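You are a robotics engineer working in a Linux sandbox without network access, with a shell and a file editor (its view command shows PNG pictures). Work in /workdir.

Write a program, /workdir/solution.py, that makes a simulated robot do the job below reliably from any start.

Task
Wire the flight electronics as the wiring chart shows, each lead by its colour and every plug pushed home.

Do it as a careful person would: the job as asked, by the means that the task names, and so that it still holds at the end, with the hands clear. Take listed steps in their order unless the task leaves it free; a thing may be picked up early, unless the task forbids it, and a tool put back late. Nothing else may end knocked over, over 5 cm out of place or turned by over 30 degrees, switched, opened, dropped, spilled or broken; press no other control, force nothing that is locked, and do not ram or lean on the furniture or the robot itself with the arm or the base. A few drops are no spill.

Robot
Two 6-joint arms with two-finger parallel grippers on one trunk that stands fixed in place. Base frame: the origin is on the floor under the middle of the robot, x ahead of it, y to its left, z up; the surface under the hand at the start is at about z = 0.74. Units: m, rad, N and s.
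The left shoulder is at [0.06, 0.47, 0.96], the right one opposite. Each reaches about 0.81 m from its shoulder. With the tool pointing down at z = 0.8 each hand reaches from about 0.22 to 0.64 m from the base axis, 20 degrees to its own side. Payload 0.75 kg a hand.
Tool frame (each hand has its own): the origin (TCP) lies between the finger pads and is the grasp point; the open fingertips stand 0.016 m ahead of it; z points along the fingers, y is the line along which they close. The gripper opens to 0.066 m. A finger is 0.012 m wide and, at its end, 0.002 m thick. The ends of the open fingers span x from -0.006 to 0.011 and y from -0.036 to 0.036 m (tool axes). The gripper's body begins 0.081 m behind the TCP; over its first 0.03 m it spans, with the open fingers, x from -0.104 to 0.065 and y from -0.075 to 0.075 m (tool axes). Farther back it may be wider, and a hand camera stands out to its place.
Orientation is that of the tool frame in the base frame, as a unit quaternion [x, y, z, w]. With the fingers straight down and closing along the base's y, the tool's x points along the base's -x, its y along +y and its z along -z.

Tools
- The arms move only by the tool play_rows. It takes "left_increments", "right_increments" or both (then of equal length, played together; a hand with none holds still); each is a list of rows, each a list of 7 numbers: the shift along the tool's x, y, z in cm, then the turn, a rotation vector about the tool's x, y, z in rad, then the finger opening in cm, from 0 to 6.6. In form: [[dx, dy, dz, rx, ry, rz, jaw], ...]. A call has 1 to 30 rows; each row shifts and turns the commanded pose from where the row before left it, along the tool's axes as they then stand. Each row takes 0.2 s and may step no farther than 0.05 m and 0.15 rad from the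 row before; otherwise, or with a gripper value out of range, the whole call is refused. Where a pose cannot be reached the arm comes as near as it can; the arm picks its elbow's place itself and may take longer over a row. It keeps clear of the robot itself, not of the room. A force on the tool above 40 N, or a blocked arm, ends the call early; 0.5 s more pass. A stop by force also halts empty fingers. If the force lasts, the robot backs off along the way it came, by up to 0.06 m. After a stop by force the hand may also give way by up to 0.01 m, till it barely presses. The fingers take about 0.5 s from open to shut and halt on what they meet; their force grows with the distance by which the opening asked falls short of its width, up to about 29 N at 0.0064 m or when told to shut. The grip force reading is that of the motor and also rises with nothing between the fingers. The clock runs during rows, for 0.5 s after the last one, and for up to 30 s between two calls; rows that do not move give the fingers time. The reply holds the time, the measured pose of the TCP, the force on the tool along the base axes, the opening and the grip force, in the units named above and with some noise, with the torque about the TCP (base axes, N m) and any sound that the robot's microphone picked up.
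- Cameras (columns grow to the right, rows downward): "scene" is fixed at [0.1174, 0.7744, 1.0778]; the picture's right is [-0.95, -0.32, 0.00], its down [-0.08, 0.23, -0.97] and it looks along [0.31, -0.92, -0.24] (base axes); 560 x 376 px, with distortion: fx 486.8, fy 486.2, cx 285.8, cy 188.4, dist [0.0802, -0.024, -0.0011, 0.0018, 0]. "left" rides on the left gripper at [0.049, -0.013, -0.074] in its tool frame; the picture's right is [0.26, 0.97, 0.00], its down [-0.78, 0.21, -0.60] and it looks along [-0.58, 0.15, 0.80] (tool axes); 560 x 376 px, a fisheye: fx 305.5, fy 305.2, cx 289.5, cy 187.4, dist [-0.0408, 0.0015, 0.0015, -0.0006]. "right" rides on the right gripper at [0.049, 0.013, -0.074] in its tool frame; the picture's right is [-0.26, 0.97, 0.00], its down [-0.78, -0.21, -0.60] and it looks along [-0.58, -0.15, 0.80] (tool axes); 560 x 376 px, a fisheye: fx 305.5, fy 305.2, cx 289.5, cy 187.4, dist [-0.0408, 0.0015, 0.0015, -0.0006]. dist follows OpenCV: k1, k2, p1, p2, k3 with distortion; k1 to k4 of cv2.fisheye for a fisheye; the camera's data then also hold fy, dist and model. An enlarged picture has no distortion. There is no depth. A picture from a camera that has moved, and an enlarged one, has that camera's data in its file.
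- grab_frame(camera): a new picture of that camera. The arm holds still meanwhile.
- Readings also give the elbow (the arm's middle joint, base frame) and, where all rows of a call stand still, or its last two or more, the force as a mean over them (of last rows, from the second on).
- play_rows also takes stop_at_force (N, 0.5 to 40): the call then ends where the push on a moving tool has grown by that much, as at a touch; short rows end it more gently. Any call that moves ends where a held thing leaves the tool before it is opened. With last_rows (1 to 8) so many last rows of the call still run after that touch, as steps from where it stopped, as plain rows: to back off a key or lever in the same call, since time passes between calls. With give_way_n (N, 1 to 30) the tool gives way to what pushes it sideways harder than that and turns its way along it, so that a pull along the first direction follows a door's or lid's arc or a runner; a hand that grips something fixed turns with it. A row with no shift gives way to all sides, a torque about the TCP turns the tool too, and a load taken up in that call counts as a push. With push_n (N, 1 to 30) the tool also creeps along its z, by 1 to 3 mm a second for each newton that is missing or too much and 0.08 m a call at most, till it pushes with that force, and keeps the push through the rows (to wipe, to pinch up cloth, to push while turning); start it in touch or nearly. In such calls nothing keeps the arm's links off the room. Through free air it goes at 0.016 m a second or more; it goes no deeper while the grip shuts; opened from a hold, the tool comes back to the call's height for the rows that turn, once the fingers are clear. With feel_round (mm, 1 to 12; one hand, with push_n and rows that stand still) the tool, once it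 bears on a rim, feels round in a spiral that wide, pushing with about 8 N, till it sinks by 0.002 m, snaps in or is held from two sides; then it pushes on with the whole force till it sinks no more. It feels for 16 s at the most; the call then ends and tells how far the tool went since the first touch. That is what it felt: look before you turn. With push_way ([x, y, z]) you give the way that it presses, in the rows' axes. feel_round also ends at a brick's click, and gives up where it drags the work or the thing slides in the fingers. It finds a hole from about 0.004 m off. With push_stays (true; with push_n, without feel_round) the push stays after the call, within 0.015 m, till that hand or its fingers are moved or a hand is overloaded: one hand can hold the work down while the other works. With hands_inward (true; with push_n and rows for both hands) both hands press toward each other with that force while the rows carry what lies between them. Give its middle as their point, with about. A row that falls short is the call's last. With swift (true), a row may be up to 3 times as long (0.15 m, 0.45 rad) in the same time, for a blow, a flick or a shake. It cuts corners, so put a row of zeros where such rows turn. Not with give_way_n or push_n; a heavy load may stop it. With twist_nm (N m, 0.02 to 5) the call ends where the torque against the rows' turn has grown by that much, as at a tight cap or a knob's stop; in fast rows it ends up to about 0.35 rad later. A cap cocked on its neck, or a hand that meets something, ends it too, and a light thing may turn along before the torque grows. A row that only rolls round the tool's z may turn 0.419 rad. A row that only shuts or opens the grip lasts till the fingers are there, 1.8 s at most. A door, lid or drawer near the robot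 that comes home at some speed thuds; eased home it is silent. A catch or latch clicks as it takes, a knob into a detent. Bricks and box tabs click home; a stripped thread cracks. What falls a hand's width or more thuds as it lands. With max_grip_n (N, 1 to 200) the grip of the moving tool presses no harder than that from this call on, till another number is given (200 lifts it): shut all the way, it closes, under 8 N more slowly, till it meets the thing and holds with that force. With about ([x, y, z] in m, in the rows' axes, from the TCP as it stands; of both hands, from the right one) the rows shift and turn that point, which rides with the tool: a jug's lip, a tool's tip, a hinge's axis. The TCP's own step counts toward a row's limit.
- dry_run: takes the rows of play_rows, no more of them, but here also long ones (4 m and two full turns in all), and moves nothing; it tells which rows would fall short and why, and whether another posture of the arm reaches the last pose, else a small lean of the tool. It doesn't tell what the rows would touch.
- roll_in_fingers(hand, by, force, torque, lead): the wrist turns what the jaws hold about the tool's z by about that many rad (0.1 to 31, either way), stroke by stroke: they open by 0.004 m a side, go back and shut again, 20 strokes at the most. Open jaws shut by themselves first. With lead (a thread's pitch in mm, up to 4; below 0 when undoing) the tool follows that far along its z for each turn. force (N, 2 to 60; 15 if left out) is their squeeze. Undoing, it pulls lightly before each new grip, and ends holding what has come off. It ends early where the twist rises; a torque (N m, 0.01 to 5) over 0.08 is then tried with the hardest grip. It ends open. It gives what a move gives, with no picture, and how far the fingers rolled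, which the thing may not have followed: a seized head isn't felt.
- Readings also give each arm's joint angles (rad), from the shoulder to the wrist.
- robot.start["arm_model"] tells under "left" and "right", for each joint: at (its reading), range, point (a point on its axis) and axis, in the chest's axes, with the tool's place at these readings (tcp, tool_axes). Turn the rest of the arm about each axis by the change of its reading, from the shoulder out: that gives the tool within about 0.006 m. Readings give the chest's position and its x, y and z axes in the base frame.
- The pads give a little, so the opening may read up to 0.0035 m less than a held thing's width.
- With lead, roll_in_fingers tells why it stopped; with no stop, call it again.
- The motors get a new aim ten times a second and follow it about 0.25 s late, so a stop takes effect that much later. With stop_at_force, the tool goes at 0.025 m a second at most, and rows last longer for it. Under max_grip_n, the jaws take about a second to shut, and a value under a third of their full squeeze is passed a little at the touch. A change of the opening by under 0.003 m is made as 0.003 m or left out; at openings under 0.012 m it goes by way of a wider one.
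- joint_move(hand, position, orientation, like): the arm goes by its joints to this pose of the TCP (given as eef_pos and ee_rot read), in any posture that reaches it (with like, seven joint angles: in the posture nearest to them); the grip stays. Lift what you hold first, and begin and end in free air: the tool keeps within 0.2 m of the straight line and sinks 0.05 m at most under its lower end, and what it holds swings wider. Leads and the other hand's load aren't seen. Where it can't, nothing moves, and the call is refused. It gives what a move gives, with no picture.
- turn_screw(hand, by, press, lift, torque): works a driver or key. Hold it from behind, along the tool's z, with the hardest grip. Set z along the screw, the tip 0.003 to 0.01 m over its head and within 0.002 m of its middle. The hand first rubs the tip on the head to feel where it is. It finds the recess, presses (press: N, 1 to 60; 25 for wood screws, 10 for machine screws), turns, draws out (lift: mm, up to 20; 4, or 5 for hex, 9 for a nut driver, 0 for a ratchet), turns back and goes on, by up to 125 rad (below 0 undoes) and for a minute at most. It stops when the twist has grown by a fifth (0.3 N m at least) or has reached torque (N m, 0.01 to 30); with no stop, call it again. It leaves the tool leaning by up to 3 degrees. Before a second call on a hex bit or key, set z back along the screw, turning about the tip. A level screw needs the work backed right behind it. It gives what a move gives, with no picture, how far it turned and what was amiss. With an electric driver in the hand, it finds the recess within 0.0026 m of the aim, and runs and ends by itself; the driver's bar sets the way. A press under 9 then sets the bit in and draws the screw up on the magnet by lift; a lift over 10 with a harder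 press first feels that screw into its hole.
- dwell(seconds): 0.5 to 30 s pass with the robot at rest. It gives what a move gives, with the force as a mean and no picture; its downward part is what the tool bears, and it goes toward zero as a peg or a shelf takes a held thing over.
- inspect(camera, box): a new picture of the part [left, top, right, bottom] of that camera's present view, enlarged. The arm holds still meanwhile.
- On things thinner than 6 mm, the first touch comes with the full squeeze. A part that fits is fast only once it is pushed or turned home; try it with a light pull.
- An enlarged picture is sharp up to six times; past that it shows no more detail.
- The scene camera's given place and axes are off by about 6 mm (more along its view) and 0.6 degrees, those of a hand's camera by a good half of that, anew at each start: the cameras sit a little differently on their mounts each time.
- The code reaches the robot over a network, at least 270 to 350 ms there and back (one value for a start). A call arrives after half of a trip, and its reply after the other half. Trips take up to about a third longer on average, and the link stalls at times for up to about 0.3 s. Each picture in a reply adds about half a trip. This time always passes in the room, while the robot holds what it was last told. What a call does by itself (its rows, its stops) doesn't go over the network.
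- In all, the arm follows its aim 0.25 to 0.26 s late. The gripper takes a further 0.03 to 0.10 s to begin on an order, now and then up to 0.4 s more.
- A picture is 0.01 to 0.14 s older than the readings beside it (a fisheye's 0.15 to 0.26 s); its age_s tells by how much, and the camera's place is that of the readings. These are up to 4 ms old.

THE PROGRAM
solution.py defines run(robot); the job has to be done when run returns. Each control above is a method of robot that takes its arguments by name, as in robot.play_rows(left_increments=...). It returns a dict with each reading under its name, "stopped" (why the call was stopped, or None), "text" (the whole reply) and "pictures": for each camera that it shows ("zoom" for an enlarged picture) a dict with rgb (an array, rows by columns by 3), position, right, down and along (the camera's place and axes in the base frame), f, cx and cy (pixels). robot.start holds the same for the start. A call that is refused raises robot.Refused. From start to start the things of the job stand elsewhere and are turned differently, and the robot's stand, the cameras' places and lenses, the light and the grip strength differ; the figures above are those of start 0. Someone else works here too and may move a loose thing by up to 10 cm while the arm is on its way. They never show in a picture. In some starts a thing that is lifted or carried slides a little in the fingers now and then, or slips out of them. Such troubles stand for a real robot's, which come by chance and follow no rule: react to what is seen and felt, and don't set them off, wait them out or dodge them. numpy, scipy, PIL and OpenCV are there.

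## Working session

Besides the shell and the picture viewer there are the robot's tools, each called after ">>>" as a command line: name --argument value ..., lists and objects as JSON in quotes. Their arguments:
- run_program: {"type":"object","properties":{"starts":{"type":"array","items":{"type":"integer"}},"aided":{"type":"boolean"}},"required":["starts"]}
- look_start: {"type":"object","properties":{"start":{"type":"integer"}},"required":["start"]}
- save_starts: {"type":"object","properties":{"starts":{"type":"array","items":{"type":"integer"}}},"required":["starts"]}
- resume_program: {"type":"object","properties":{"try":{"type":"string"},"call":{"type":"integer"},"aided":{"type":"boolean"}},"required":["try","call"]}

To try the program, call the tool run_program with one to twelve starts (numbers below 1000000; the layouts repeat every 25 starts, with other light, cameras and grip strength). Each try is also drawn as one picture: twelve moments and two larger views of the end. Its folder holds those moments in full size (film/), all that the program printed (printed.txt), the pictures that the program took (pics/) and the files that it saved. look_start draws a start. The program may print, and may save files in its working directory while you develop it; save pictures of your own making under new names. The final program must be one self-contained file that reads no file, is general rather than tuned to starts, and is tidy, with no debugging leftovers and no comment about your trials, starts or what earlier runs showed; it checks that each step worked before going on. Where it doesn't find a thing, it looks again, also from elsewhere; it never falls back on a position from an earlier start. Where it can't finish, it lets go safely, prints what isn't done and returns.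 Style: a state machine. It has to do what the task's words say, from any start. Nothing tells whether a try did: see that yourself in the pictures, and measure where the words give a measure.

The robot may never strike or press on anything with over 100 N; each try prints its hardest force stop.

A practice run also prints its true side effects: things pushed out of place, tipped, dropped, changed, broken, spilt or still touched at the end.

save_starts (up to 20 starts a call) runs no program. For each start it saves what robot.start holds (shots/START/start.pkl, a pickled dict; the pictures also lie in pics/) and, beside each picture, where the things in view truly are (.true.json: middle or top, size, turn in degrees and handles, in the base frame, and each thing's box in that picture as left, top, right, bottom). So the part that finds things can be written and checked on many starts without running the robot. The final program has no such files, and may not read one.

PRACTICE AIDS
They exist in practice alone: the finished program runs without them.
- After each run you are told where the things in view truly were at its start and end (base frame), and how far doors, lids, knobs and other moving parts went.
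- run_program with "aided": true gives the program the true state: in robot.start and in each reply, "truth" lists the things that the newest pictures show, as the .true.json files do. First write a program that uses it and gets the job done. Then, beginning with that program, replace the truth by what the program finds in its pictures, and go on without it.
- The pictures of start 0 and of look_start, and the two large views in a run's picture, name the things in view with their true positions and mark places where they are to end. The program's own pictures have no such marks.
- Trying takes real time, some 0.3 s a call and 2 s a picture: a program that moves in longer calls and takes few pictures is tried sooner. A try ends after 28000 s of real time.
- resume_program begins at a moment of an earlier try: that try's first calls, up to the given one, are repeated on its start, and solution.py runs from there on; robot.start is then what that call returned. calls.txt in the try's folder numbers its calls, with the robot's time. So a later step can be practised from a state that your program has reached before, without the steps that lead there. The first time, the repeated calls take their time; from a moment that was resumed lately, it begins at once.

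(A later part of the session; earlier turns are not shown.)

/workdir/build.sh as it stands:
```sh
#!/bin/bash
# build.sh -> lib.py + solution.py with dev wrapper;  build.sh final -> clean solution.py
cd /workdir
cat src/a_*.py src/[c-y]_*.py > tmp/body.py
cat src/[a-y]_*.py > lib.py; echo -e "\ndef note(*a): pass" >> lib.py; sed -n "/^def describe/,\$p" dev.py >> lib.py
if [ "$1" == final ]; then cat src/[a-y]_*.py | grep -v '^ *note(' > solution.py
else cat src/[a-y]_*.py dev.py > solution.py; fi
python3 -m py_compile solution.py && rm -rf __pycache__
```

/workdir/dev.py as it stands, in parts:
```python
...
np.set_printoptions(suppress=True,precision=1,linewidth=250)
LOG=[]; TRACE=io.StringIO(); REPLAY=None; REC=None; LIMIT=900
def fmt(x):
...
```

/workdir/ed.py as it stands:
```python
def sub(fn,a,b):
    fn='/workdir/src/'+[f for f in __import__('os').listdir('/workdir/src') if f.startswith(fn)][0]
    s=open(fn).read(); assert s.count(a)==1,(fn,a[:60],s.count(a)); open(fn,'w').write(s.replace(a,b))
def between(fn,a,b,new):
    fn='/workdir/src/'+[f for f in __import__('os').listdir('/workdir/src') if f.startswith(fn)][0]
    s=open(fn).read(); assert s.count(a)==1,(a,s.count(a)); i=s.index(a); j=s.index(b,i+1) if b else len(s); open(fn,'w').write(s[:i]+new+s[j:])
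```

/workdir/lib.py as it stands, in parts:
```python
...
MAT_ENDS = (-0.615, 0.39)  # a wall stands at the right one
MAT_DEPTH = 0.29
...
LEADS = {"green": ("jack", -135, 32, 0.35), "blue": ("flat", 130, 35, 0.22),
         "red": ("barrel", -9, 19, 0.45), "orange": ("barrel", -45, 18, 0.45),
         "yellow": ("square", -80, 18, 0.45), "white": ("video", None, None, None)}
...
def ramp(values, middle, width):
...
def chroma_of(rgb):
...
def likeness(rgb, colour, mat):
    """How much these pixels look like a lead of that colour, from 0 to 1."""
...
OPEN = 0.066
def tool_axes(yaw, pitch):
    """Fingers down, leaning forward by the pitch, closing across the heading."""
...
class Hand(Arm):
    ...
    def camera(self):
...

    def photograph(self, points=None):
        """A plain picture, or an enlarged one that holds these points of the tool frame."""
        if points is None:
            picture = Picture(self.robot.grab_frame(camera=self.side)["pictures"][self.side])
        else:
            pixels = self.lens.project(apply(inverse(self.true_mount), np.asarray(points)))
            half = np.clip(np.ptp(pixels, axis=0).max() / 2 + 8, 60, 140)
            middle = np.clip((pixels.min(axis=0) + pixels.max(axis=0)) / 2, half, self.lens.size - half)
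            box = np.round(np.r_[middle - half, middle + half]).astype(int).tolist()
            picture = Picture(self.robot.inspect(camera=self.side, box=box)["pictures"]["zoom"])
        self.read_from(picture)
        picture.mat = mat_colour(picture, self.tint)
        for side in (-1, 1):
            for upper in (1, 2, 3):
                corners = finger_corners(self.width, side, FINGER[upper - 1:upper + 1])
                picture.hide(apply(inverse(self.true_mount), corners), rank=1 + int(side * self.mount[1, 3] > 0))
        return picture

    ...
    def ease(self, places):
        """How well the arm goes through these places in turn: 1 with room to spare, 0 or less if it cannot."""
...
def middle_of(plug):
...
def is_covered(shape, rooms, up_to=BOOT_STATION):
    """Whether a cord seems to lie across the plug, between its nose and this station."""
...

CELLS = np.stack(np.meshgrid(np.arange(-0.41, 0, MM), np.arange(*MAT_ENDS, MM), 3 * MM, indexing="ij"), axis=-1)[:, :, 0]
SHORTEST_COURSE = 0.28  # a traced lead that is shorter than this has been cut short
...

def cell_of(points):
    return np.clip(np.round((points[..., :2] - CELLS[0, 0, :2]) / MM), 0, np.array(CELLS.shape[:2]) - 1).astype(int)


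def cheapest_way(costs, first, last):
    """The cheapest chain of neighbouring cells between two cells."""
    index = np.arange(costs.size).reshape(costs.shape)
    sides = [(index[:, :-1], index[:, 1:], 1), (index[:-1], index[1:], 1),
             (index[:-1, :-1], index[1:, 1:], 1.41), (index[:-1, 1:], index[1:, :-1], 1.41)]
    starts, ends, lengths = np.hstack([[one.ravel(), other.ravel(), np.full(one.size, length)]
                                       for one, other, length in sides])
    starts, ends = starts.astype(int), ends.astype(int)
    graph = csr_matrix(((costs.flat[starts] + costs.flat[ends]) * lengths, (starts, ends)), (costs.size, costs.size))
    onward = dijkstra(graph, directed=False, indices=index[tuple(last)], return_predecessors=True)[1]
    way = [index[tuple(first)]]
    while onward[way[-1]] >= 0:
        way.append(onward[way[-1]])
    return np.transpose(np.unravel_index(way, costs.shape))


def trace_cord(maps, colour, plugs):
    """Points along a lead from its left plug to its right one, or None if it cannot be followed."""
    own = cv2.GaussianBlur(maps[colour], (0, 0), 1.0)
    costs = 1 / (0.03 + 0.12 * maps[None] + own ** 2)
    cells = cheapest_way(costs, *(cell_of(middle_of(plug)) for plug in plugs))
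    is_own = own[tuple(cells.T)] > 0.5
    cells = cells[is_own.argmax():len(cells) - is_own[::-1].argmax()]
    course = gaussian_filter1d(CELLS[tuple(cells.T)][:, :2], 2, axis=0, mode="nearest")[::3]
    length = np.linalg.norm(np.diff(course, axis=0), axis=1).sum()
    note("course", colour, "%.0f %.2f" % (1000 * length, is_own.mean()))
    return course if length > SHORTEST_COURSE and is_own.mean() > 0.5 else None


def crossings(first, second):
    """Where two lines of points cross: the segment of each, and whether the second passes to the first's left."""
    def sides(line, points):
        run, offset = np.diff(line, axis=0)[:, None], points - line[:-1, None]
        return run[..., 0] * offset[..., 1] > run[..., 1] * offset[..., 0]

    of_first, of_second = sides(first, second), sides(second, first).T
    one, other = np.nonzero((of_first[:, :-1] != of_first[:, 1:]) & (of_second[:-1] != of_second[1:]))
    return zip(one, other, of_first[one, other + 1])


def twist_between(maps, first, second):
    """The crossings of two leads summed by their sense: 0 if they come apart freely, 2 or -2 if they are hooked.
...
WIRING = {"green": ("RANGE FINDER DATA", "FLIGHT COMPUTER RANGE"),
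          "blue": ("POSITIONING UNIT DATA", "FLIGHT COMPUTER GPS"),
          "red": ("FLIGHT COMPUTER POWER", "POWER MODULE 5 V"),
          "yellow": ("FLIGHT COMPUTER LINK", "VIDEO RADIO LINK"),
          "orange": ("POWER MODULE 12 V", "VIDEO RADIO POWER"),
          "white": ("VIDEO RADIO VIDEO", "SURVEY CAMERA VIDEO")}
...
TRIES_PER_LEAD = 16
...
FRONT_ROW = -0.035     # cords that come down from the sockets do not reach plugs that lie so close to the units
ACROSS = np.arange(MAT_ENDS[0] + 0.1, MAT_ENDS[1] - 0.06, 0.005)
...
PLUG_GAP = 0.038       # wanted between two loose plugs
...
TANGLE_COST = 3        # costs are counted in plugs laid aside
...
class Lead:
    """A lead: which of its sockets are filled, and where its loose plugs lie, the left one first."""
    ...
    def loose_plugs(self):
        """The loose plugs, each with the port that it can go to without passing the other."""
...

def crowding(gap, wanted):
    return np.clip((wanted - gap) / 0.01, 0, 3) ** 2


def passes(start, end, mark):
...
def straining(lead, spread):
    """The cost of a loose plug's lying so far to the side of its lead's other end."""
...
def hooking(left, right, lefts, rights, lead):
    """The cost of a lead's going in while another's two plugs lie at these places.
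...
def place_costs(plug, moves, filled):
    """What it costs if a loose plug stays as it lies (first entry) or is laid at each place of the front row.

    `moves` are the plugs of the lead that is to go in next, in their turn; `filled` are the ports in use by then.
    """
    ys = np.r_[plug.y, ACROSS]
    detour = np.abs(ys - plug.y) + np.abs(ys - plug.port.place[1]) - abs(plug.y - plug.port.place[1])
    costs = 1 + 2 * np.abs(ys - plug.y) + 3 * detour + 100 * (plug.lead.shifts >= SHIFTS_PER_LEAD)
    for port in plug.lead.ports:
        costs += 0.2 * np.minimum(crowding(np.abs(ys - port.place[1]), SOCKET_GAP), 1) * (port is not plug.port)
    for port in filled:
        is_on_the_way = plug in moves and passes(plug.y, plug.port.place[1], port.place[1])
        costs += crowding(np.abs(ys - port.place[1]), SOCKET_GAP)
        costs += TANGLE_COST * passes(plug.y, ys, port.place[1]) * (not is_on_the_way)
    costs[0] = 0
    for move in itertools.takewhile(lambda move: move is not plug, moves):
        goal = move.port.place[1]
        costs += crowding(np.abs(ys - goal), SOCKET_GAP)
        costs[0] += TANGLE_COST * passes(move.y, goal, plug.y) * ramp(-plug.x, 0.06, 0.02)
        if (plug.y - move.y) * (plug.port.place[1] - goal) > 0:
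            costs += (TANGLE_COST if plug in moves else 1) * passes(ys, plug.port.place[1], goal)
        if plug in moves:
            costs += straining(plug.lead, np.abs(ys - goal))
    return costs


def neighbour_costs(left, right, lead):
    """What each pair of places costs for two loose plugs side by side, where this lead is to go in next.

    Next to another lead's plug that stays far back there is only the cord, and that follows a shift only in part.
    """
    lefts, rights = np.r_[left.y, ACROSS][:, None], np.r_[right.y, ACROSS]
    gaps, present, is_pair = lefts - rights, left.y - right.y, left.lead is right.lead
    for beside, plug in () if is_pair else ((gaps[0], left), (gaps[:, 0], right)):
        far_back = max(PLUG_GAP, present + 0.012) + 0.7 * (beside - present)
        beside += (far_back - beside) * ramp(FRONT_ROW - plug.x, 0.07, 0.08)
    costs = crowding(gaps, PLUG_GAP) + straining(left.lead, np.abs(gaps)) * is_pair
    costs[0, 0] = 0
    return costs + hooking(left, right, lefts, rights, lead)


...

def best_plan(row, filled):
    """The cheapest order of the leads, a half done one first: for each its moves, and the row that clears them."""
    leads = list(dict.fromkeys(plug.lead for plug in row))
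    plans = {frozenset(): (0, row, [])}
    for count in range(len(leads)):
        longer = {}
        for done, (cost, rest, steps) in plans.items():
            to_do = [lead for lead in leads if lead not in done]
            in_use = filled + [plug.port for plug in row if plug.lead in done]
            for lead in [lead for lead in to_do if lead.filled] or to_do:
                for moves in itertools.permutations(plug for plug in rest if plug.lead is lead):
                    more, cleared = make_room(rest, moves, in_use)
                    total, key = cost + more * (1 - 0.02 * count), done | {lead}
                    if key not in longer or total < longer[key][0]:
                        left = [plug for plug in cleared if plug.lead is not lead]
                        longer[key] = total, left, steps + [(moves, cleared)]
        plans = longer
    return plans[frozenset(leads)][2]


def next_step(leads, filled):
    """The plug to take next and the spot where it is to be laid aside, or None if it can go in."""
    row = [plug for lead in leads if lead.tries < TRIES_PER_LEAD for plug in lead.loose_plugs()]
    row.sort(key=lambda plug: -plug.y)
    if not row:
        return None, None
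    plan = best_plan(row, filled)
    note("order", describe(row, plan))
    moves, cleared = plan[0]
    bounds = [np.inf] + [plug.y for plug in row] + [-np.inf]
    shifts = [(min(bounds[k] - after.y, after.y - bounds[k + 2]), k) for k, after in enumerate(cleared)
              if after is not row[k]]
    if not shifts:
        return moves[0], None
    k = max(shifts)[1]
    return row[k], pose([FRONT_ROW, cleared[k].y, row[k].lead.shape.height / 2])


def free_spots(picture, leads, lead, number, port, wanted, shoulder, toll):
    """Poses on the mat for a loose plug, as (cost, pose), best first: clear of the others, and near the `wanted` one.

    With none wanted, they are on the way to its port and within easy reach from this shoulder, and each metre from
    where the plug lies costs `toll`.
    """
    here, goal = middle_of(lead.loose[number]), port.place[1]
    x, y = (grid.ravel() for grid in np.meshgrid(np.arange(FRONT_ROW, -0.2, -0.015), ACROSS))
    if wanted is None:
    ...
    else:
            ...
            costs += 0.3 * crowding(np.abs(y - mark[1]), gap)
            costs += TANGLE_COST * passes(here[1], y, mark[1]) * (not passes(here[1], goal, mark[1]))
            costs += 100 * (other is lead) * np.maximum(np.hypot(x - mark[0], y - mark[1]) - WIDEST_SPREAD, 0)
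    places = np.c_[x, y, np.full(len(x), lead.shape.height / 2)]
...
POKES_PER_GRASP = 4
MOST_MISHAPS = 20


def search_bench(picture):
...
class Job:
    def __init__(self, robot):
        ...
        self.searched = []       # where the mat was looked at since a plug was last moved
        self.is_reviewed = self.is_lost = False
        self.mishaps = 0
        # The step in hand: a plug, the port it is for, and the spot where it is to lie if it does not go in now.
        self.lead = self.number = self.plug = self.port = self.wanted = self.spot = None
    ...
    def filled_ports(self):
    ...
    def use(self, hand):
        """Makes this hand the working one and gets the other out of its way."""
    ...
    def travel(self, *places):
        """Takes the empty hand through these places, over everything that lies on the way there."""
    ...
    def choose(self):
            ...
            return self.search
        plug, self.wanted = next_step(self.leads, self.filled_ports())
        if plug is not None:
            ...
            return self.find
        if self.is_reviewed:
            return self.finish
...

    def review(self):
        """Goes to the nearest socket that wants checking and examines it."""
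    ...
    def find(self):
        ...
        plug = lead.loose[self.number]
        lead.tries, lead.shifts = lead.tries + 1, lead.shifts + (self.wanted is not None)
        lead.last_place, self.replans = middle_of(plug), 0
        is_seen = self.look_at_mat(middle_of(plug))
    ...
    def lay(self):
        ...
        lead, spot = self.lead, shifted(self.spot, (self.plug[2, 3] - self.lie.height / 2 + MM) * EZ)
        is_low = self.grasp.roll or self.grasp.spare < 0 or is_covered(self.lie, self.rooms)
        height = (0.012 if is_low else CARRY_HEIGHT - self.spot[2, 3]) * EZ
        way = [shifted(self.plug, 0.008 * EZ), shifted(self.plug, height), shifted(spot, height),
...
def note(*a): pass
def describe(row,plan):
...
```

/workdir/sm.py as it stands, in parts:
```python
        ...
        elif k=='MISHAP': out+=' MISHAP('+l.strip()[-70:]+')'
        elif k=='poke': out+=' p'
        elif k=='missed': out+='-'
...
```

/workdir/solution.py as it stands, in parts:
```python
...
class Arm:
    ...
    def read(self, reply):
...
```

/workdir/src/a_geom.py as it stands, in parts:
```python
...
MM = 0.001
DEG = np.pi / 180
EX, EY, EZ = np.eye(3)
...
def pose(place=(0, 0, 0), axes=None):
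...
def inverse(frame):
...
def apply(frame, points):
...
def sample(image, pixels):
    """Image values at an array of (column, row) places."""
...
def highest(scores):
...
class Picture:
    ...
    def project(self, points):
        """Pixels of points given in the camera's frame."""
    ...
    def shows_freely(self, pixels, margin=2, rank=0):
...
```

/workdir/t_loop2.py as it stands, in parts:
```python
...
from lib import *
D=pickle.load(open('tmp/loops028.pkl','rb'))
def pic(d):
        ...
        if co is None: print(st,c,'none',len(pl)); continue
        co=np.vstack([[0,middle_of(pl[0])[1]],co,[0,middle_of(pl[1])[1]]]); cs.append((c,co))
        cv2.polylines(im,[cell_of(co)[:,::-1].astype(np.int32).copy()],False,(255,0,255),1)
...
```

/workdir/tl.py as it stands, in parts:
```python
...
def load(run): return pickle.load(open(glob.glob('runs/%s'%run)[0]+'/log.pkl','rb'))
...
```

```bash
cd /workdir && cat > e1.py <<'E'
from ed import *
between('h','CELLS = np.stack','def cell_of','''CELLS = np.dstack(np.meshgrid(np.arange(-0.41, 0, MM), np.arange(*MAT_ENDS, MM), 3 * MM, indexing="ij"))
CORD_VIEWS = {"right": (-0.45, -0.34, -0.23, -0.12, -0.01), "left": (0.05, 0.16, 0.27)}
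SHORTEST_COURSE = 0.33  # a traced lead that is shorter than this has been cut short


def pale_lines(rgb, seen):
    """How much each cell stands out as part of something bright and narrow, other than the table's long rim."""
    level = np.where(seen, chroma_of(rgb)[1], 9).astype(np.float32)
    bright = cv2.morphologyEx(level, cv2.MORPH_TOPHAT, cv2.getStructuringElement(cv2.MORPH_ELLIPSE, (27, 27)))
    narrow = cv2.morphologyEx(level, cv2.MORPH_TOPHAT, cv2.getStructuringElement(cv2.MORPH_ELLIPSE, (9, 9)))
    rim = cv2.morphologyEx(cv2.dilate(np.where(seen, narrow, 1), np.ones((3, 1))), cv2.MORPH_OPEN, np.ones((1, 70)))
    return ramp(np.where(CELLS[..., 0] > -MAT_DEPTH, bright - 0.1, narrow - rim), 0.13, 0.12)


def map_cords(pictures):
    """For each colour, how much each cell looks like that lead in the picture taken most nearly above it.

    Under None it tells which cells may hide a cord.
    """
    maps = {colour: np.zeros(CELLS.shape[:2], np.float32) for colour in LEADS}
    nearest, is_dark = np.full(CELLS.shape[:2], np.inf), np.ones(CELLS.shape[:2], bool)
    for picture in pictures:
        picture.hidden = cv2.dilate(picture.hidden, np.ones((17, 17), np.uint8))
        pixels = picture.project(apply(inverse(picture.camera), CELLS))
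        rgb, seen = sample(picture.rgb, pixels), picture.shows_freely(pixels)
        away = np.abs(CELLS[..., 1] - picture.camera[1, 3])
        better = seen & (away < nearest)
        nearest[better], is_dark[better] = away[better], rgb[better].max(axis=1) < 30
        for colour in LEADS:
            maps[colour][better] = likeness(rgb[better], colour, picture.mat)
        coloured = np.max([maps[colour][better] for colour in LEADS if colour != "white"], axis=0)
        maps["white"][better] = pale_lines(rgb, seen)[better] * (1 - coloured)
    maps[None] = np.maximum(is_dark | (CELLS[..., 0] < -MAT_DEPTH), np.max(list(maps.values()), axis=0))
    return maps


''')
sub('h','costs = 1 / (0.03 + 0.12 * maps[None] + own ** 2)','costs = 1 / (0.008 + 0.12 * maps[None] + own ** 2)')
sub('h','''    """Points along a lead from its left plug to its right one, or None if it cannot be followed."""''','''    """Points along a lead from its left plug to its right one and on to the units; None if it cannot be followed."""''')
sub('h','''    return course if length > SHORTEST_COURSE and is_own.mean() > 0.5 else None''','''    if length < SHORTEST_COURSE or is_own.mean() < 0.5:
        return None
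    return np.vstack([[0, middle_of(plugs[0])[1]], course, [0, middle_of(plugs[1])[1]]])''')
E
PYTHONPATH=. python3 e1.py; sed -i 's/        co=np.vstack(\[\[0,middle_of(pl\[0\])\[1\]\],co,\[0,middle_of(pl\[1\])\[1\]\]\]); cs/        cs/' t_loop2.py; ./build.sh; python3 t_loop2.py 1 7 10 22
```

```text
1 blue none 2
1 white none 1
1 0.6 1.5 {'gy': 2} ['444 0.98', '97 0.52', '454 0.90', '455 0.97', '450 1.00']
    [('gy', -237, -2, 0, '0.00 1.00'), ('gy', -195, 7, 1, '1.00 0.13')]
7 blue none 2
7 0.5 1.5 {'ry': 1} ['447 1.00', '302 0.78', '442 0.91', '449 0.95', '451 0.91', '394 0.92']
    [('ry', -192, -130, 1, '1.00 0.00'), ('rw', -291, -145, 0, '1.00 0.08'), ('rw', -321, -160, 1, '1.00 0.13'), ('rw', -308, -220, 0, '0.25 1.00'), ('rw', -221, -198, 1, '0.00 1.00')]
10 yellow none 1
10 orange none 2
10 0.5 1.4 {'gb': 2} ['447 0.91', '446 0.98', '446 0.86', '120 0.50', '450 0.96']
    [('gb', -204, 127, 0, '0.25 1.00'), ('gb', -306, 148, 1, '1.00 0.00')]
22 yellow none 1
22 white none 1
22 0.5 1.3 {'gb': 1} ['445 1.00', '458 0.98', '449 1.00', '448 1.00']
    [('gb', -263, 63, 1, '1.00 0.25')]
```

View /workdir/tmp/a.png

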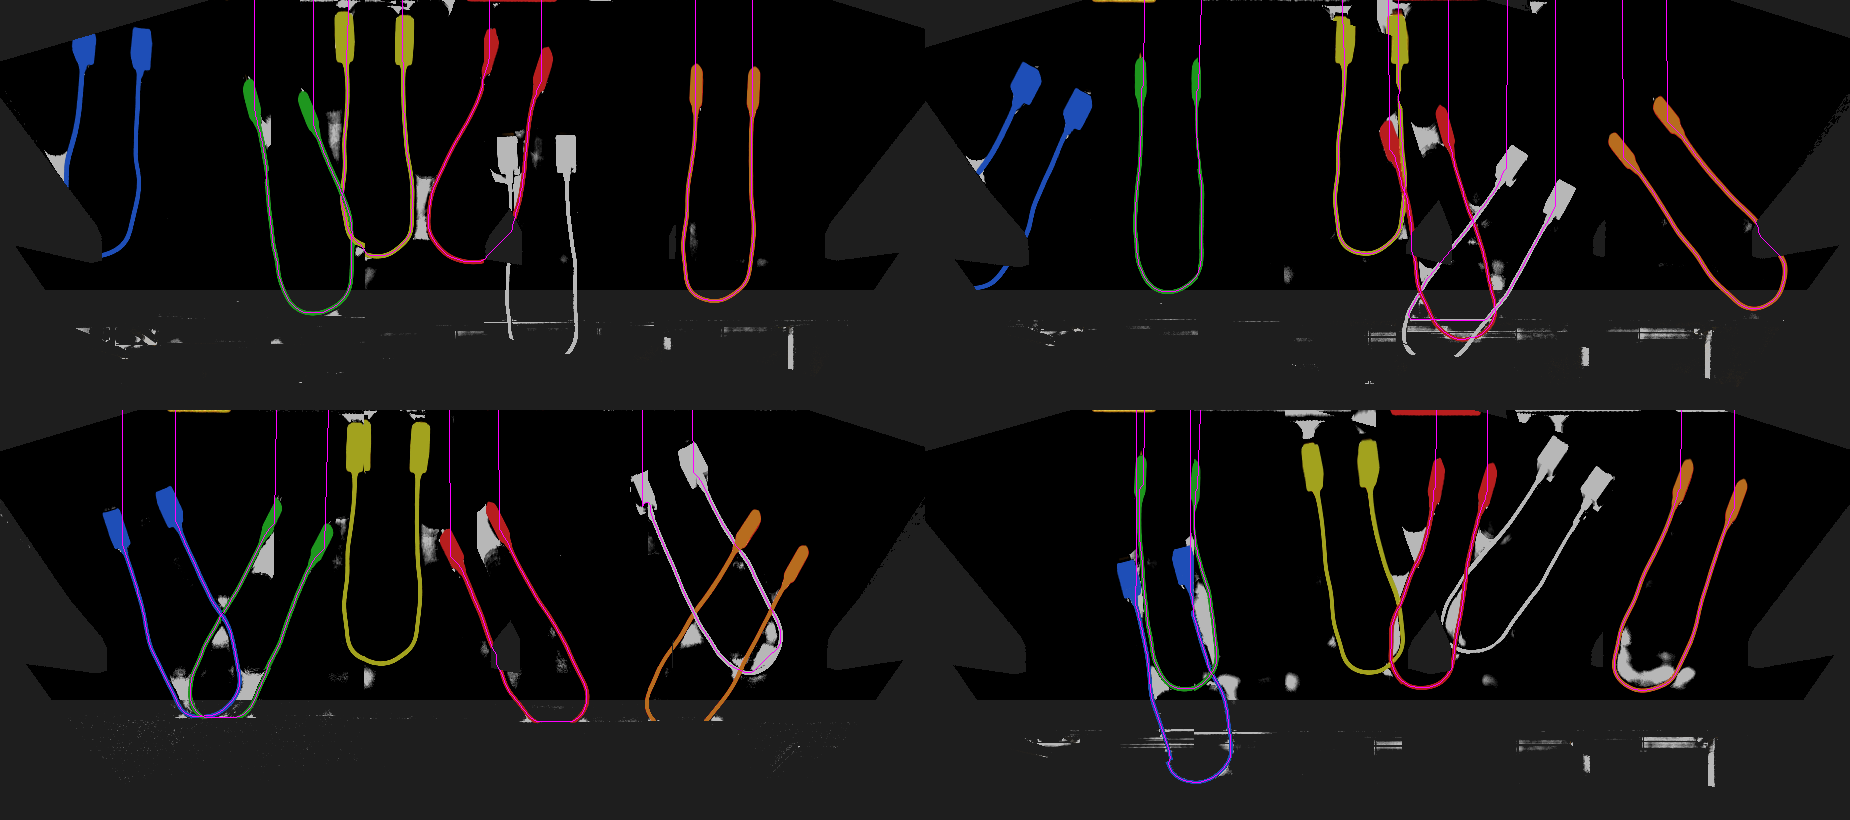

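```bash
cd /workdir && cat > e1.py <<'E'
from ed import *
between('h','def cheapest_way','def crossings','''def cheapest_ways(costs, starts):
    """For each cell, the least cost of getting there from one of the starts, and the number of the cell before it."""
    index = np.arange(costs.size).reshape(costs.shape)
    sides = [(index[:, :-1], index[:, 1:], 0.5), (index[:-1], index[1:], 0.5),
             (index[:-1, :-1], index[1:, 1:], 0.707), (index[:-1, 1:], index[1:, :-1], 0.707)]
    graph = sum(csr_matrix((((costs.flat[one] + costs.flat[other]) * half).ravel(), (one.ravel(), other.ravel())),
                           (costs.size, costs.size)) for one, other, half in sides)
    totals, before, _ = dijkstra(graph, False, index[tuple(starts.T)], return_predecessors=True, min_only=True)
    return totals.reshape(costs.shape), before


def way_back(before, cell):
    way = [np.ravel_multi_index(cell, CELLS.shape[:2])]
    while before[way[-1]] >= 0:
        way.append(before[way[-1]])
    return np.transpose(np.unravel_index(way, CELLS.shape[:2]))


def trace_cord(maps, colour, plugs):
    """Points along a lead from its left plug to its right one and on to the units; None if it cannot be followed.

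    It is followed from the far end of its loop to either plug.
    """
    own = cv2.GaussianBlur(maps[colour], (0, 0), 1.0)
    costs = 1 / (0.01 + 0.12 * maps[None] + own ** 2)
    ends = np.array([middle_of(plug) for plug in plugs])
    totals, before = cheapest_ways(costs, cell_of(ends))
    away = np.linalg.norm(CELLS - ends.mean(axis=0), axis=2) / MM
    far_end = highest((1.3 * away - 0.3 * totals) * (own > 0.7))
    first = way_back(before, far_end)
    is_left = np.array_equal(first[-1], cell_of(ends[0]))
    used = cv2.polylines(np.zeros(own.shape, np.uint8), [first[8:, ::-1].astype(np.int32)], False, 1, 7)
    second = way_back(cheapest_ways(np.maximum(costs, 12 * used), cell_of(ends[[int(is_left)]]))[1], far_end)
    cells = np.vstack([first[::-1], second])[::1 if is_left else -1]
    is_own = own[tuple(cells.T)] > 0.5
    cells = cells[is_own.argmax():len(cells) - is_own[::-1].argmax()]
    course = gaussian_filter1d(CELLS[tuple(cells.T)][:, :2], 2, axis=0, mode="nearest")[::3]
    length = np.linalg.norm(np.diff(course, axis=0), axis=1).sum()
    note("course", colour, "%.0f %.2f" % (1000 * length, is_own.mean()))
    if length < SHORTEST_COURSE or is_own.mean() < 0.5:
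        return None
    return np.vstack([[0, ends[0, 1]], course, [0, ends[1, 1]]])


''')
sub('h','''        coloured = np.max([maps[colour][better] for colour in LEADS if colour != "white"], axis=0)
        maps["white"][better] = pale_lines(rgb, seen)[better] * (1 - coloured)
''','''        maps["white"][better] = ramp(maps["white"][better], 0.3, 0.3) * pale_lines(rgb, seen)[better]
''')

# planner: split make_room
between('i','def neighbour_costs','def best_plan','''def neighbour_costs(left, right):
    """What each pair of places costs for two loose plugs side by side.

    Next to another lead's plug that stays far back there is only the cord, and that follows a shift only in part.
    """
    gaps, present, is_pair = places_of(left)[:, None] - places_of(right), left.y - right.y, left.lead is right.lead
    for beside, plug in () if is_pair else ((gaps[0], left), (gaps[:, 0], right)):
        far_back = max(PLUG_GAP, present + 0.012) + 0.7 * (beside - present)
        beside += (far_back - beside) * ramp(FRONT_ROW - plug.x, 0.07, 0.08)
    costs = crowding(gaps, PLUG_GAP) + straining(left.lead, np.abs(gaps)) * is_pair
    costs[0, 0] = 0
    return costs


def arrange(row, singles, pairs):
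    """The cheapest places for a row of plugs, from the costs for each and for each two: that cost, and the new row."""
    totals, trail = singles[0], []
    for single, pair in zip(singles[1:], pairs):
        table = totals[:, None] + pair
        trail.append(table.argmin(axis=0))
        totals = table.min(axis=0) + single
    chosen = [totals.argmin()]
    for before in reversed(trail):
        chosen.insert(0, before[chosen[0]])
    return totals.min(), [plug._replace(x=FRONT_ROW, y=ACROSS[k - 1]) if k else plug for plug, k in zip(row, chosen)]


def make_room(row, moves, filled):
    """The cheapest way to clear these moves, keeping the row's order: its cost, and the row as it then lies."""
    lead = moves[0].lead
    pairs = [neighbour_costs(left, right) + hooking(left, right, places_of(left)[:, None], places_of(right), lead)
             for left, right in zip(row, row[1:])]
    cost, row = arrange(row, [place_costs(plug, moves, filled) for plug in row], pairs)
    apart = [(left, right) for k, left in enumerate(row) for right in row[k + 2:]]
    return cost + sum(hooking(left, right, left.y, right.y, lead) for left, right in apart), row


''')
sub('i','''def crowding(gap, wanted):''','''def loose_row(leads):
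    """The loose plugs that are not given up, from left to right."""
    row = [plug for lead in leads if lead.tries < TRIES_PER_LEAD for plug in lead.loose_plugs()]
    return sorted(row, key=lambda plug: -plug.y)


def places_of(plug):
    """Where a loose plug may lie across the mat: as it does, or at each place of the front row."""
    return np.r_[plug.y, ACROSS]


def crowding(gap, wanted):''')
sub('i','''    """What it costs if a loose plug stays as it lies (first entry) or is laid at each place of the front row.

    `moves` are the plugs of the lead that is to go in next, in their turn; `filled` are the ports in use by then.
    """
    ys = np.r_[plug.y, ACROSS]
''','''    """What each place costs for a loose plug.

    `moves` are the plugs of the lead that is to go in next, in their turn; `filled` are the ports in use by then.
    """
    ys = places_of(plug)
''')
between('i','def next_step','def free_spots','''def first_shift(row, cleared):
    """Of the plugs that have to be laid aside, the one whose spot is most free, and that spot; or None."""
    bounds = [np.inf] + [plug.y for plug in row] + [-np.inf]
    shifts = [(min(bounds[k] - after.y, after.y - bounds[k + 2]), k) for k, after in enumerate(cleared)
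              if after is not row[k]]
    return (row[max(shifts)[1]], spot_of(cleared[max(shifts)[1]])) if shifts else None


def spot_of(plug):
    return pose([plug.x, plug.y, plug.lead.shape.height / 2])


def next_step(row, filled):
    """The plug to take next and the spot where it is to be laid aside, or None for that if it can go in."""
    plan = best_plan(row, filled)
    note("order", describe(row, plan))
    moves, cleared = plan[0]
    return first_shift(row, cleared) or (moves[0], None)


def next_pass(row, twists):
    """The plug to take next and its spot, so as to undo a twist; or None.

    Half a twist is undone when the plug whose cord is on top passes over its neighbour in the front row.
    """
    least, step = np.inf, None
    for k, (left, right) in enumerate(zip(row, row[1:])):
        twist = twists.get(frozenset((left.lead, right.lead)))
        if not twist:
            continue
        are_alike = left.lead.ports.index(left.port) == right.lead.ports.index(right.port)
        mover, passed, goal = (right, left, k) if (twist > 0) == are_alike else (left, right, k + 2)
        longer = row[:goal] + [mover._replace(x=FRONT_ROW, y=passed.y)] + row[goal:]
        singles = [place_costs(plug, (), ()) for plug in longer]
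        singles[goal][0] = np.inf
        singles[k + 1][0] = 100 * (passed.x < FRONT_ROW - 0.025)
        cost, cleared = arrange(longer, singles, [neighbour_costs(*pair) for pair in zip(longer, longer[1:])])
        if cost + 10 * are_alike < least:
            least, spot = cost + 10 * are_alike, spot_of(cleared.pop(goal))
            note("pass", mover.lead.colour, "over", passed.lead.colour, "to %.0f" % (1000 * spot[1, 3]), "%.1f" % cost, describe(row, [((), cleared)]))
            step = first_shift(row, cleared) or (mover, spot)
    return step


''')
sub('i','''    here, goal = middle_of(lead.loose[number]), port.place[1]
''','''    here, goal = middle_of(lead.loose[number]), port.place[1] if wanted is None else wanted[1, 3]
''')
sub('i','''            costs += TANGLE_COST * passes(here[1], y, mark[1]) * (not passes(here[1], goal, mark[1]))
''','''            is_passed, is_to_be_passed = passes(here[1], y, mark[1]), passes(here[1], goal, mark[1])
            costs += TANGLE_COST * (is_passed != is_to_be_passed) * (wanted is not None or not is_to_be_passed)
''')

# job
sub('j','MOST_MISHAPS = 20\n','MOST_MISHAPS = 20\nMOST_COMBINGS = 30     # moves that may be spent on undoing twists\n')
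sub('j','''        self.is_reviewed = self.is_lost = False
        self.mishaps = 0
''','''        self.twists = {}         # by pair of leads, as last traced
        self.traced_row = None   # the leads of the loose plugs from left to right, as last traced
        self.combings_left = MOST_COMBINGS
        self.is_reviewed = self.is_lost = False
        self.mishaps = 0
''')
between('j','''        plug, self.wanted = next_step(''','''        if self.is_reviewed:''','''        row = loose_row(self.leads)
        if row and self.combings_left:
            return self.comb
        if row:
            plug, self.wanted = next_step(row, self.filled_ports())
            self.lead, self.number, self.port, self.is_reviewed = plug.lead, plug.number, plug.port, False
            self.lead.tries, self.lead.shifts = self.lead.tries + 1, self.lead.shifts + (self.wanted is not None)
            note("=====", self.lead.colour, self.port.name, "(aside)" * (self.wanted is not None))
            return self.find
''')
sub('j','''        lead.tries, lead.shifts = lead.tries + 1, lead.shifts + (self.wanted is not None)
''','')
sub('j','''    def review(self):''','''    def comb(self):
        """Chooses a move that helps to part leads which lie threaded through each other, till none is left."""
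        row = loose_row(self.leads)
        if [plug.lead for plug in row] != self.traced_row:
            return self.trace
        step = next_pass(row, self.twists)
        if step is None:
            self.combings_left = 0
            return self.choose
        plug, self.wanted = step
        self.lead, self.number, self.port = plug.lead, plug.number, plug.port
        self.combings_left -= 1
        note("=====", self.lead.colour, self.port.name, "(comb)")
        return self.find

    def trace(self):
        """Looks straight down on the cords, at first all and then the twisted ones, and counts their twists."""
        leads = [lead for lead in self.leads if len(lead.loose) == 2]
        if self.traced_row is not None:
            leads = [lead for lead in leads if any(twist and lead in pair for pair, twist in self.twists.items())]
        ends = [apply(plug, -back * EX)[1] for lead in leads for plug in lead.loose for back in (0, 0.1, 0.2)]
        views = [(side, y) for side in CORD_VIEWS for y in CORD_VIEWS[side] if any(abs(y - end) < 0.1 for end in ends)]
        pictures = []
        for side, y in views[::1 if self.hand.side == "right" else -1]:
            hand, axes = self.hands[side], tool_axes(0, -25 * DEG)
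            place = pose([-0.27, y, 0.23] - axes @ hand.true_mount[:3, 3], axes)
            if hand.ease([place]) > 0.3:
                self.use(hand)
                hand.jaw = OPEN
                self.travel(place)
                pictures.append(hand.photograph(apply(inverse(place), np.array([[-0.4, y, 0], [0, y, 0]])), 186))
                pictures[-1].camera = hand.camera()
        maps = map_cords(pictures)
        courses = {lead: trace_cord(maps, lead.colour, lead.loose) for lead in leads}
        pairs = itertools.combinations([lead for lead in leads if courses[lead] is not None], 2)
        self.twists = {frozenset(pair): twist_between(maps, *((lead.colour, courses[lead]) for lead in pair))
                       for pair in pairs}
        self.traced_row = [plug.lead for plug in loose_row(self.leads)]
        note("twists", {"".join(sorted(lead.colour[0] for lead in pair)): twist for pair, twist in self.twists.items() if twist})
        return self.choose

    def review(self):''')
sub('j','''        is_low = self.grasp.roll or self.grasp.spare < 0 or is_covered(self.lie, self.rooms)
''','''        is_passing = any(passes(middle_of(self.plug)[1], middle_of(spot)[1], other.y) for other in loose_row(self.leads)
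                         if other.lead is not lead)
        is_low = self.grasp.roll or (self.grasp.spare < 0 or is_covered(self.lie, self.rooms)) and not is_passing
''')
sub('f','''    def photograph(self, points=None):
        """A plain picture, or an enlarged one that holds these points of the tool frame."""''','''    def photograph(self, points=None, widest=140):
        """A plain picture, or an enlarged one that holds these points of the tool frame, within so many pixels."""''')
sub('f','+ 8, 60, 140)','+ 8, 60, widest)')
E
PYTHONPATH=. python3 e1.py; ./build.sh; python3 t_loop2.py 1 7 10 22 18 23; cat t_smoke.py
```

```text
1 white none 1
1 0.6 2.4 {'gy': 2} ['446 0.98', '431 0.84', '455 0.90', '457 0.97', '450 1.00']
    [('gy', -238, -2, 0, '0.00 1.00'), ('gy', -196, 7, 1, '1.00 0.13')]
7 blue none 2
7 0.5 2.6 {'ry': 1, 'rw': -2} ['449 1.00', '312 0.78', '444 0.91', '449 0.95', '450 0.91', '437 0.90']
    [('ry', -192, -130, 1, '1.00 0.00'), ('rw', -291, -145, 0, '1.00 0.00'), ('rw', -338, -197, 1, '0.17 1.00'), ('rw', -309, -221, 0, '0.00 1.00'), ('rw', -222, -199, 1, '0.24 1.00')]
10 yellow none 1
10 0.5 2.2 {'gb': 2, 'ow': -2} ['447 0.91', '447 0.98', '445 0.86', '439 0.86', '451 0.96']
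    [('gb', -204, 127, 0, '0.25 1.00'), ('gb', -307, 148, 1, '1.00 0.00'), ('ow', -138, -387, 0, '1.00 0.00'), ('ow', -204, -344, 1, '0.29 1.00'), ('ow', -261, -391, 0, '1.00 0.25'), ('ow', -201, -421, 1, '1.00 0.00')]
22 yellow none 1
22 white none 1
22 0.5 2.1 {'gb': 1} ['447 1.00', '457 0.98', '449 1.00', '449 1.00']
    [('gb', -264, 63, 1, '1.00 0.25')]
18 yellow none 1
18 0.5 2.3 {} ['447 0.99', '437 0.87', '446 1.00', '447 0.90', '453 0.90']
    [('ow', -182, -372, 0, '1.00 0.00'), ('ow', -262, -330, 1, '1.00 0.25'), ('ow', -309, -371, 0, '1.00 0.25'), ('ow', -231, -390, 1, '1.00 0.00')]
23 blue none 2
23 yellow none 1
23 white none 1
23 0.5 1.9 {} ['447 1.00', '268 0.77', '445 0.99', '448 0.98']
    []
import pickle,numpy as np,lib as G,sys
G.note=lambda *a: print(*[np.round(x,3).ravel()[:6] if isinstance(x,np.ndarray) else x for x in a]) if a[0] in('order','grasp','hover','found','STATE','MISHAP','close') else 0
import traceback; G.traceback=traceback
s,L=pickle.load(open('runs/%s/log.pkl'%sys.argv[1],'rb'))
class Stop(Exception): pass
class R:
    Refused=KeyError; start=s; i=0
    def __getattr__(r,name):
        def f(**k):
            if r.i>=int(sys.argv[2]) or L[r.i][0]!=name: print('stop',r.i); raise Stop()
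            r.i+=1; return L[r.i-1][2]
        return f
try: G.Job(R()).run()
except Stop: pass
```

View /workdir/tmp/a.png

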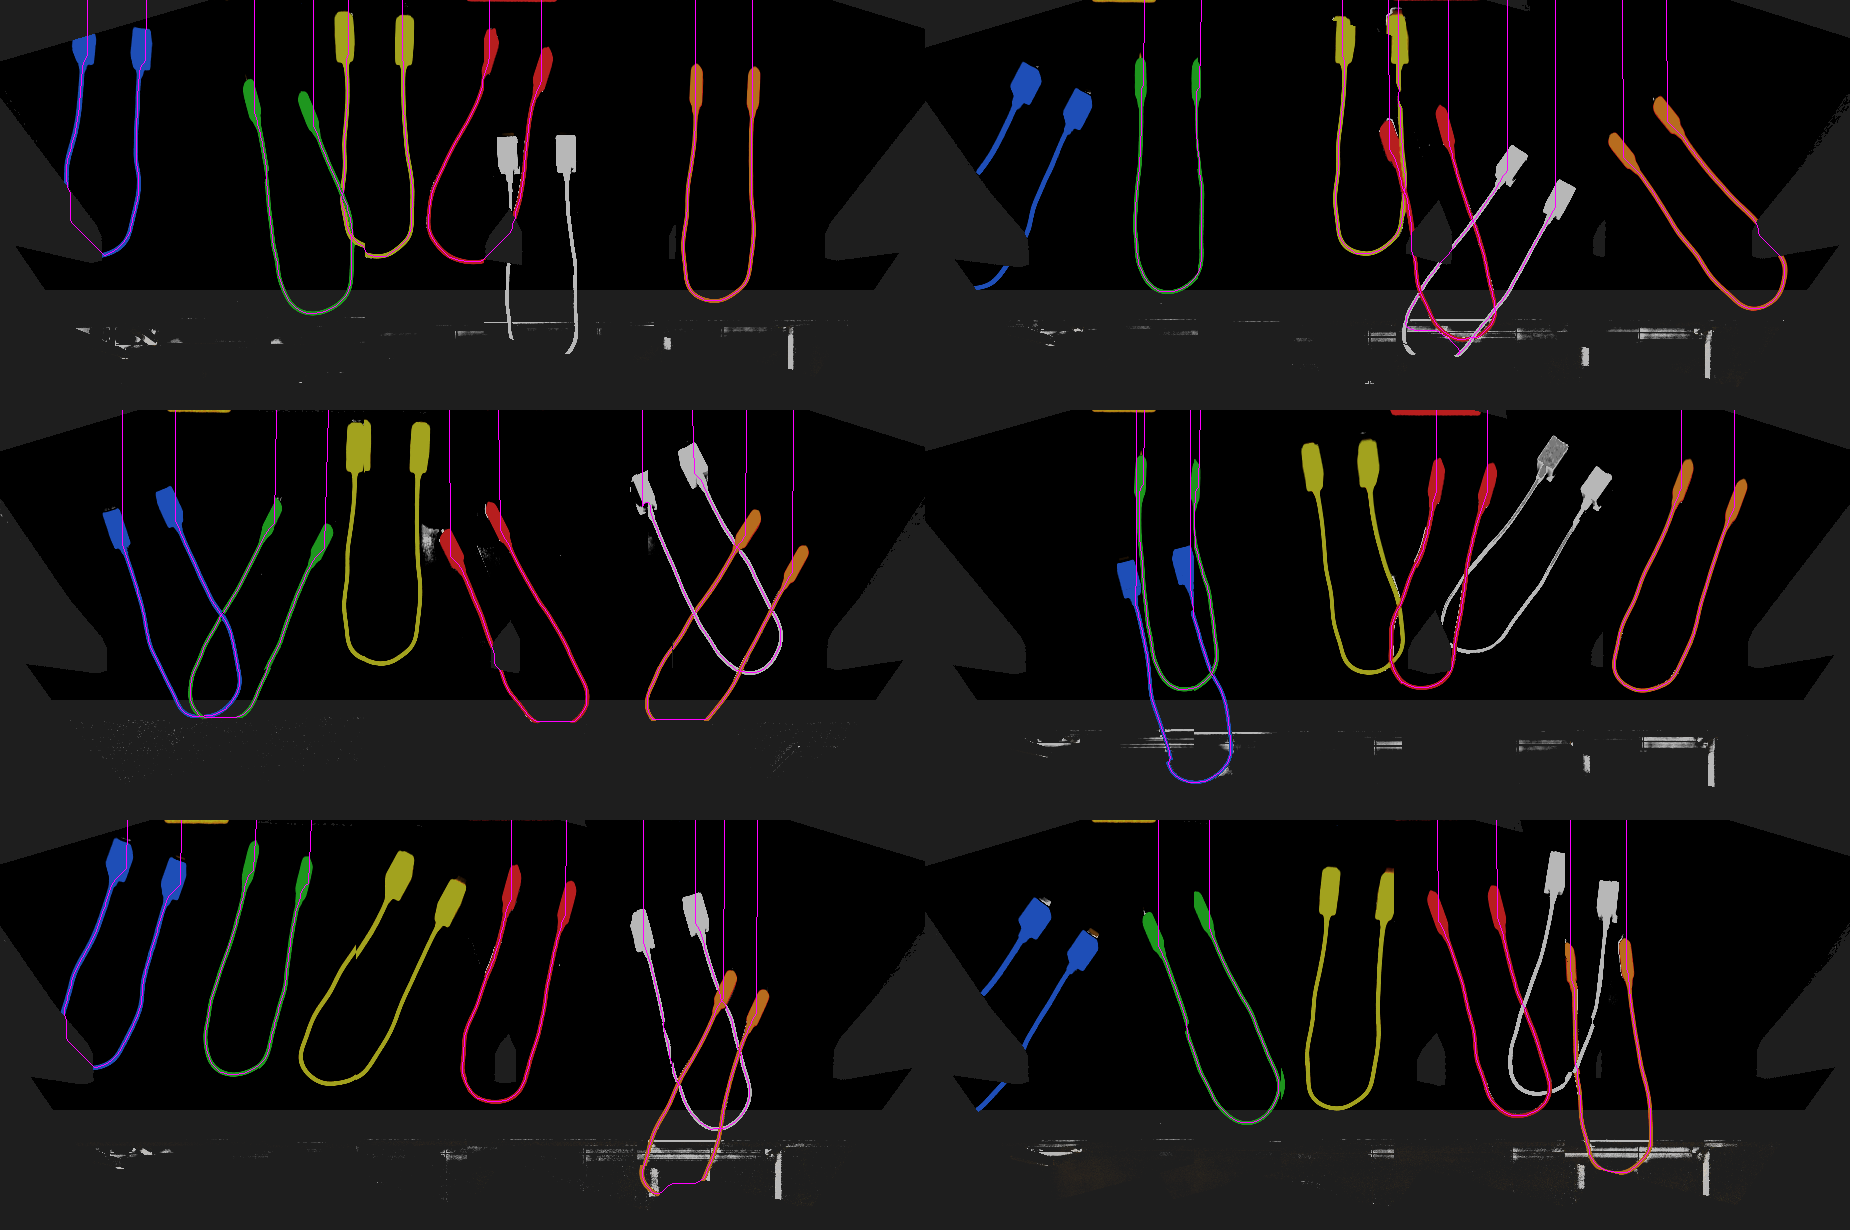

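```bash
cd /workdir && cat > e1.py <<'E'
from ed import *
sub('h','''    rim = cv2.morphologyEx(cv2.dilate(np.where(seen, narrow, 1), np.ones((3, 1))), cv2.MORPH_OPEN, np.ones((1, 70)))
''','''    rim = cv2.morphologyEx(cv2.dilate(np.where(seen, narrow, 1), np.ones((3, 13))), cv2.MORPH_OPEN, np.ones((1, 90)))
''')
E
PYTHONPATH=. python3 e1.py; ./build.sh; cat t_bead.py; cat > t_comb.py <<'E'
import pickle,numpy as np,lib
from lib import *
D=pickle.load(open('tmp/loops028.pkl','rb'))
for st,tw in ((7,{'ry':1,'rw':-2}),(1,{'gy':2}),(10,{'gb':2,'ow':-2}),(22,{'gb':1}),(22,{'gb':-3})):
    leads=[Lead(c) for c in WIRING]
    for l in leads: l.loose=list(D[st]['loose'][l.colour])
    by={l.colour[0]:l for l in leads}
    twists={frozenset((by[k[0]],by[k[1]])):v for k,v in tw.items()}
    out=[]
    for _ in range(40):
        row=loose_row(leads); step=next_pass(row,twists)
        if step is None: break
        p,spot=step; y=spot[1,3]; s=''
        for q in row:
            if q is not p and passes(p.y,y,q.y):
                sp,sq=[1-2*r.lead.ports.index(r.port) for r in (p,q)]
                k=frozenset((p.lead,q.lead)); twists[k]=twists.get(k,0)+sp*sq*(1 if y<p.y else -1); s+='/'+q.lead.colour[0]
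        out.append('%s%d:%d>%d%s'%(p.lead.colour[0],p.lead.ports.index(p.port),p.y*1000,round(y*1000),s))
        p.lead.loose[p.number]=spot
    print(st,' '.join(out),list(twists.values()))
    row=loose_row(leads); print('   ',describe(row,best_plan(row,[])))
E
python3 t_comb.py
```

```text
import pickle,time,sys,numpy as np,lib as G
L=pickle.load(open('tmp/layouts.pkl','rb'))
def leads_of(k):
    d=dict(L[k][1]); w=[p for p in d['white'] if p[0]>-300 and -500<p[1]<-100]
    if len(w)==0: w=[(-100,-245,0)]
    if len(w)==1:
        x,y,a=w[0]; mid=(d['red'][1][1]+d['orange'][0][1])/2; s=1 if y<mid else -1; a_=np.radians(a)
        w.append((x-s*55*np.sin(a_),y+s*55*np.cos(a_),a))
    d['white']=sorted(w,key=lambda p:-p[1]); out=[]
    for c in G.WIRING:
        l=G.Lead(c); l.loose=[G.pose([x/1e3,y/1e3,.005],G.turn((a if abs(a)<90 else a-180)*G.DEG*G.EZ))@G.pose(.015*G.EX) for x,y,a in d[c]]; out.append(l)
    return out
if __name__=='__main__':
  rng=np.random.default_rng(0); tot=0
  for k in sorted(L):
    leads=leads_of(k); out=[]; t=time.time(); n=0
    for it in range(40):
        filled=[p for l in leads for p in l.filled]
        plug,spot=G.next_step(leads,filled)
        if it==0: t=time.time()-t
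        if plug is None: break
        l=plug.lead; nm=l.colour[0]+str(l.ports.index(plug.port))
        if spot is None: l.filled.append(plug.port); del l.loose[plug.number]; out.append(nm.upper())
        else: l.shifts+=1; n+=1; l.loose[plug.number]=G.shifted(spot,rng.normal(0,.003,3)*[1,1,0]); out.append('%s:%d>%d'%(nm,plug.y*1e3,round(spot[1,3]*1e3)))
    print(k,'%.1fs'%t,n,' '.join(out)); tot+=n
  print(tot/25)
7 r1:-174>-210 w0:-233>-170/r r1:-209>-240 w0:-169>-200 r1:-239>-160/w w0:-199>-240 r1:-159>-200 r0:-114>-160/y [0, 0]
    y1@-100 R0R1,w0@-300 w1@-340 O0O1, W1W0, Y0Y1,g0@105 g1@65 B1B0, G1G0
1 y1:-53>-100 g1:35>-40/y y0:0>-70/g [0]
    g0@105 g1@65 B1B0, G1G0,w0@-180 r1@-220 R0R1,w0@-300 O0O1, W0, Y0Y1
10 g0:72>110 b1:174>70/g w1:-342>-370 o0:-396>-330/w w0:-293>-250 w1:-369>-290/o g0:110>140 b1:70>100 g0:140>60/b [0, 0]
     Y0, R0R1,b0@195 G0G1, B0B1,w0@-300 w1@-340 o0@-380 O0O1, W1W0
22 g1:74>10 b1:84>90 g0:130>50/b [0]
     Y0,b0@145 b1@105 G0G1, B0B1, R0R1,w0@-300 O0O1, W0
22 b0:138>210 b1:84>170/g b0:210>250 g0:130>210/b b0:250>290 b1:170>250/g [0]
     Y0, R0R1,w0@-300 O0O1, W0,g1@75 B1B0, G1G0
```

```bash
cd /workdir && sed -i 's/LIMIT=900/LIMIT=1300/' dev.py && python3 - <<'E'
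s=open('/workdir/sm.py').read()
s=s.replace("        elif k=='poke'","        elif k=='twists': out+='\\n%s TW %s'%(n,' '.join(w[2:]))\n        elif k=='course' and not(400<float(w[3])<480 and float(w[4])>0.8): out+=' course(%s)'%' '.join(w[2:])\n        elif k=='poke'")
open('/workdir/sm.py','w').write(s)
E
./build.sh; cat > t_smoke2.py <<'E'
# run lib's Job on a log, faking further calls with the last reply / picture, to catch plain errors
import pickle,numpy as np,sys
G={'__name__':'s'}; exec(compile(open('solution.py').read(),'solution.py','exec'),G)
s,L=pickle.load(open('runs/028_start7/log.pkl','rb'))
class R:
    Refused=KeyError; start=s; i=0; n=0
    def __getattr__(r,name):
        def f(**k):
            r.n+=1
            if r.n>45: raise RuntimeError('enough')
            if r.i<16: r.i+=1; return L[r.i-1][2]
            side=k.get('camera') or list(k)[0].split('_')[0]
            if name=='inspect': print(k['box'],end=' ')
            return [l[2] for l in L if l[0]==name and side in str(l[1].get('camera') or list(l[1])[0])][-1]
        return f
import os; os.chdir('tmp'); G['run'](R()); print(os.popen("grep -E 'STATE|twists|course|MISHAP|Error' trace.txt | tail -22").read())
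E
python3 t_smoke2.py
```

```text
[67, 0, 439, 372] [67, 0, 439, 372] [67, 0, 439, 372] [141, 0, 513, 372] [141, 0, 513, 372] [141, 0, 513, 372] [141, 0, 513, 372] [141, 0, 513, 372] [440, 26, 560, 146] [440, 29, 560, 149] [440, 29, 560, 149] [440, 29, 560, 149] e 10, in f
    if r.n>45: raise RuntimeError('enough')
               ^^^^^^^^^^^^^^^^^^^^^^^^^^^^
RuntimeError: enough

4 STATE survey
16 STATE choose
16 STATE comb
16 STATE trace
34 course green 451 0.78
34 course blue 312 0.78
34 course red 382 0.50
34 course yellow 449 0.97
34 course orange 745 0.00
34 course white 894 0.00
34 twists {'ry': 1}
34 STATE choose
34 STATE comb
34 STATE find
36 STATE plan
36 STATE hover
38 STATE take
    if r.n>45: raise RuntimeError('enough')
RuntimeError: enough
```

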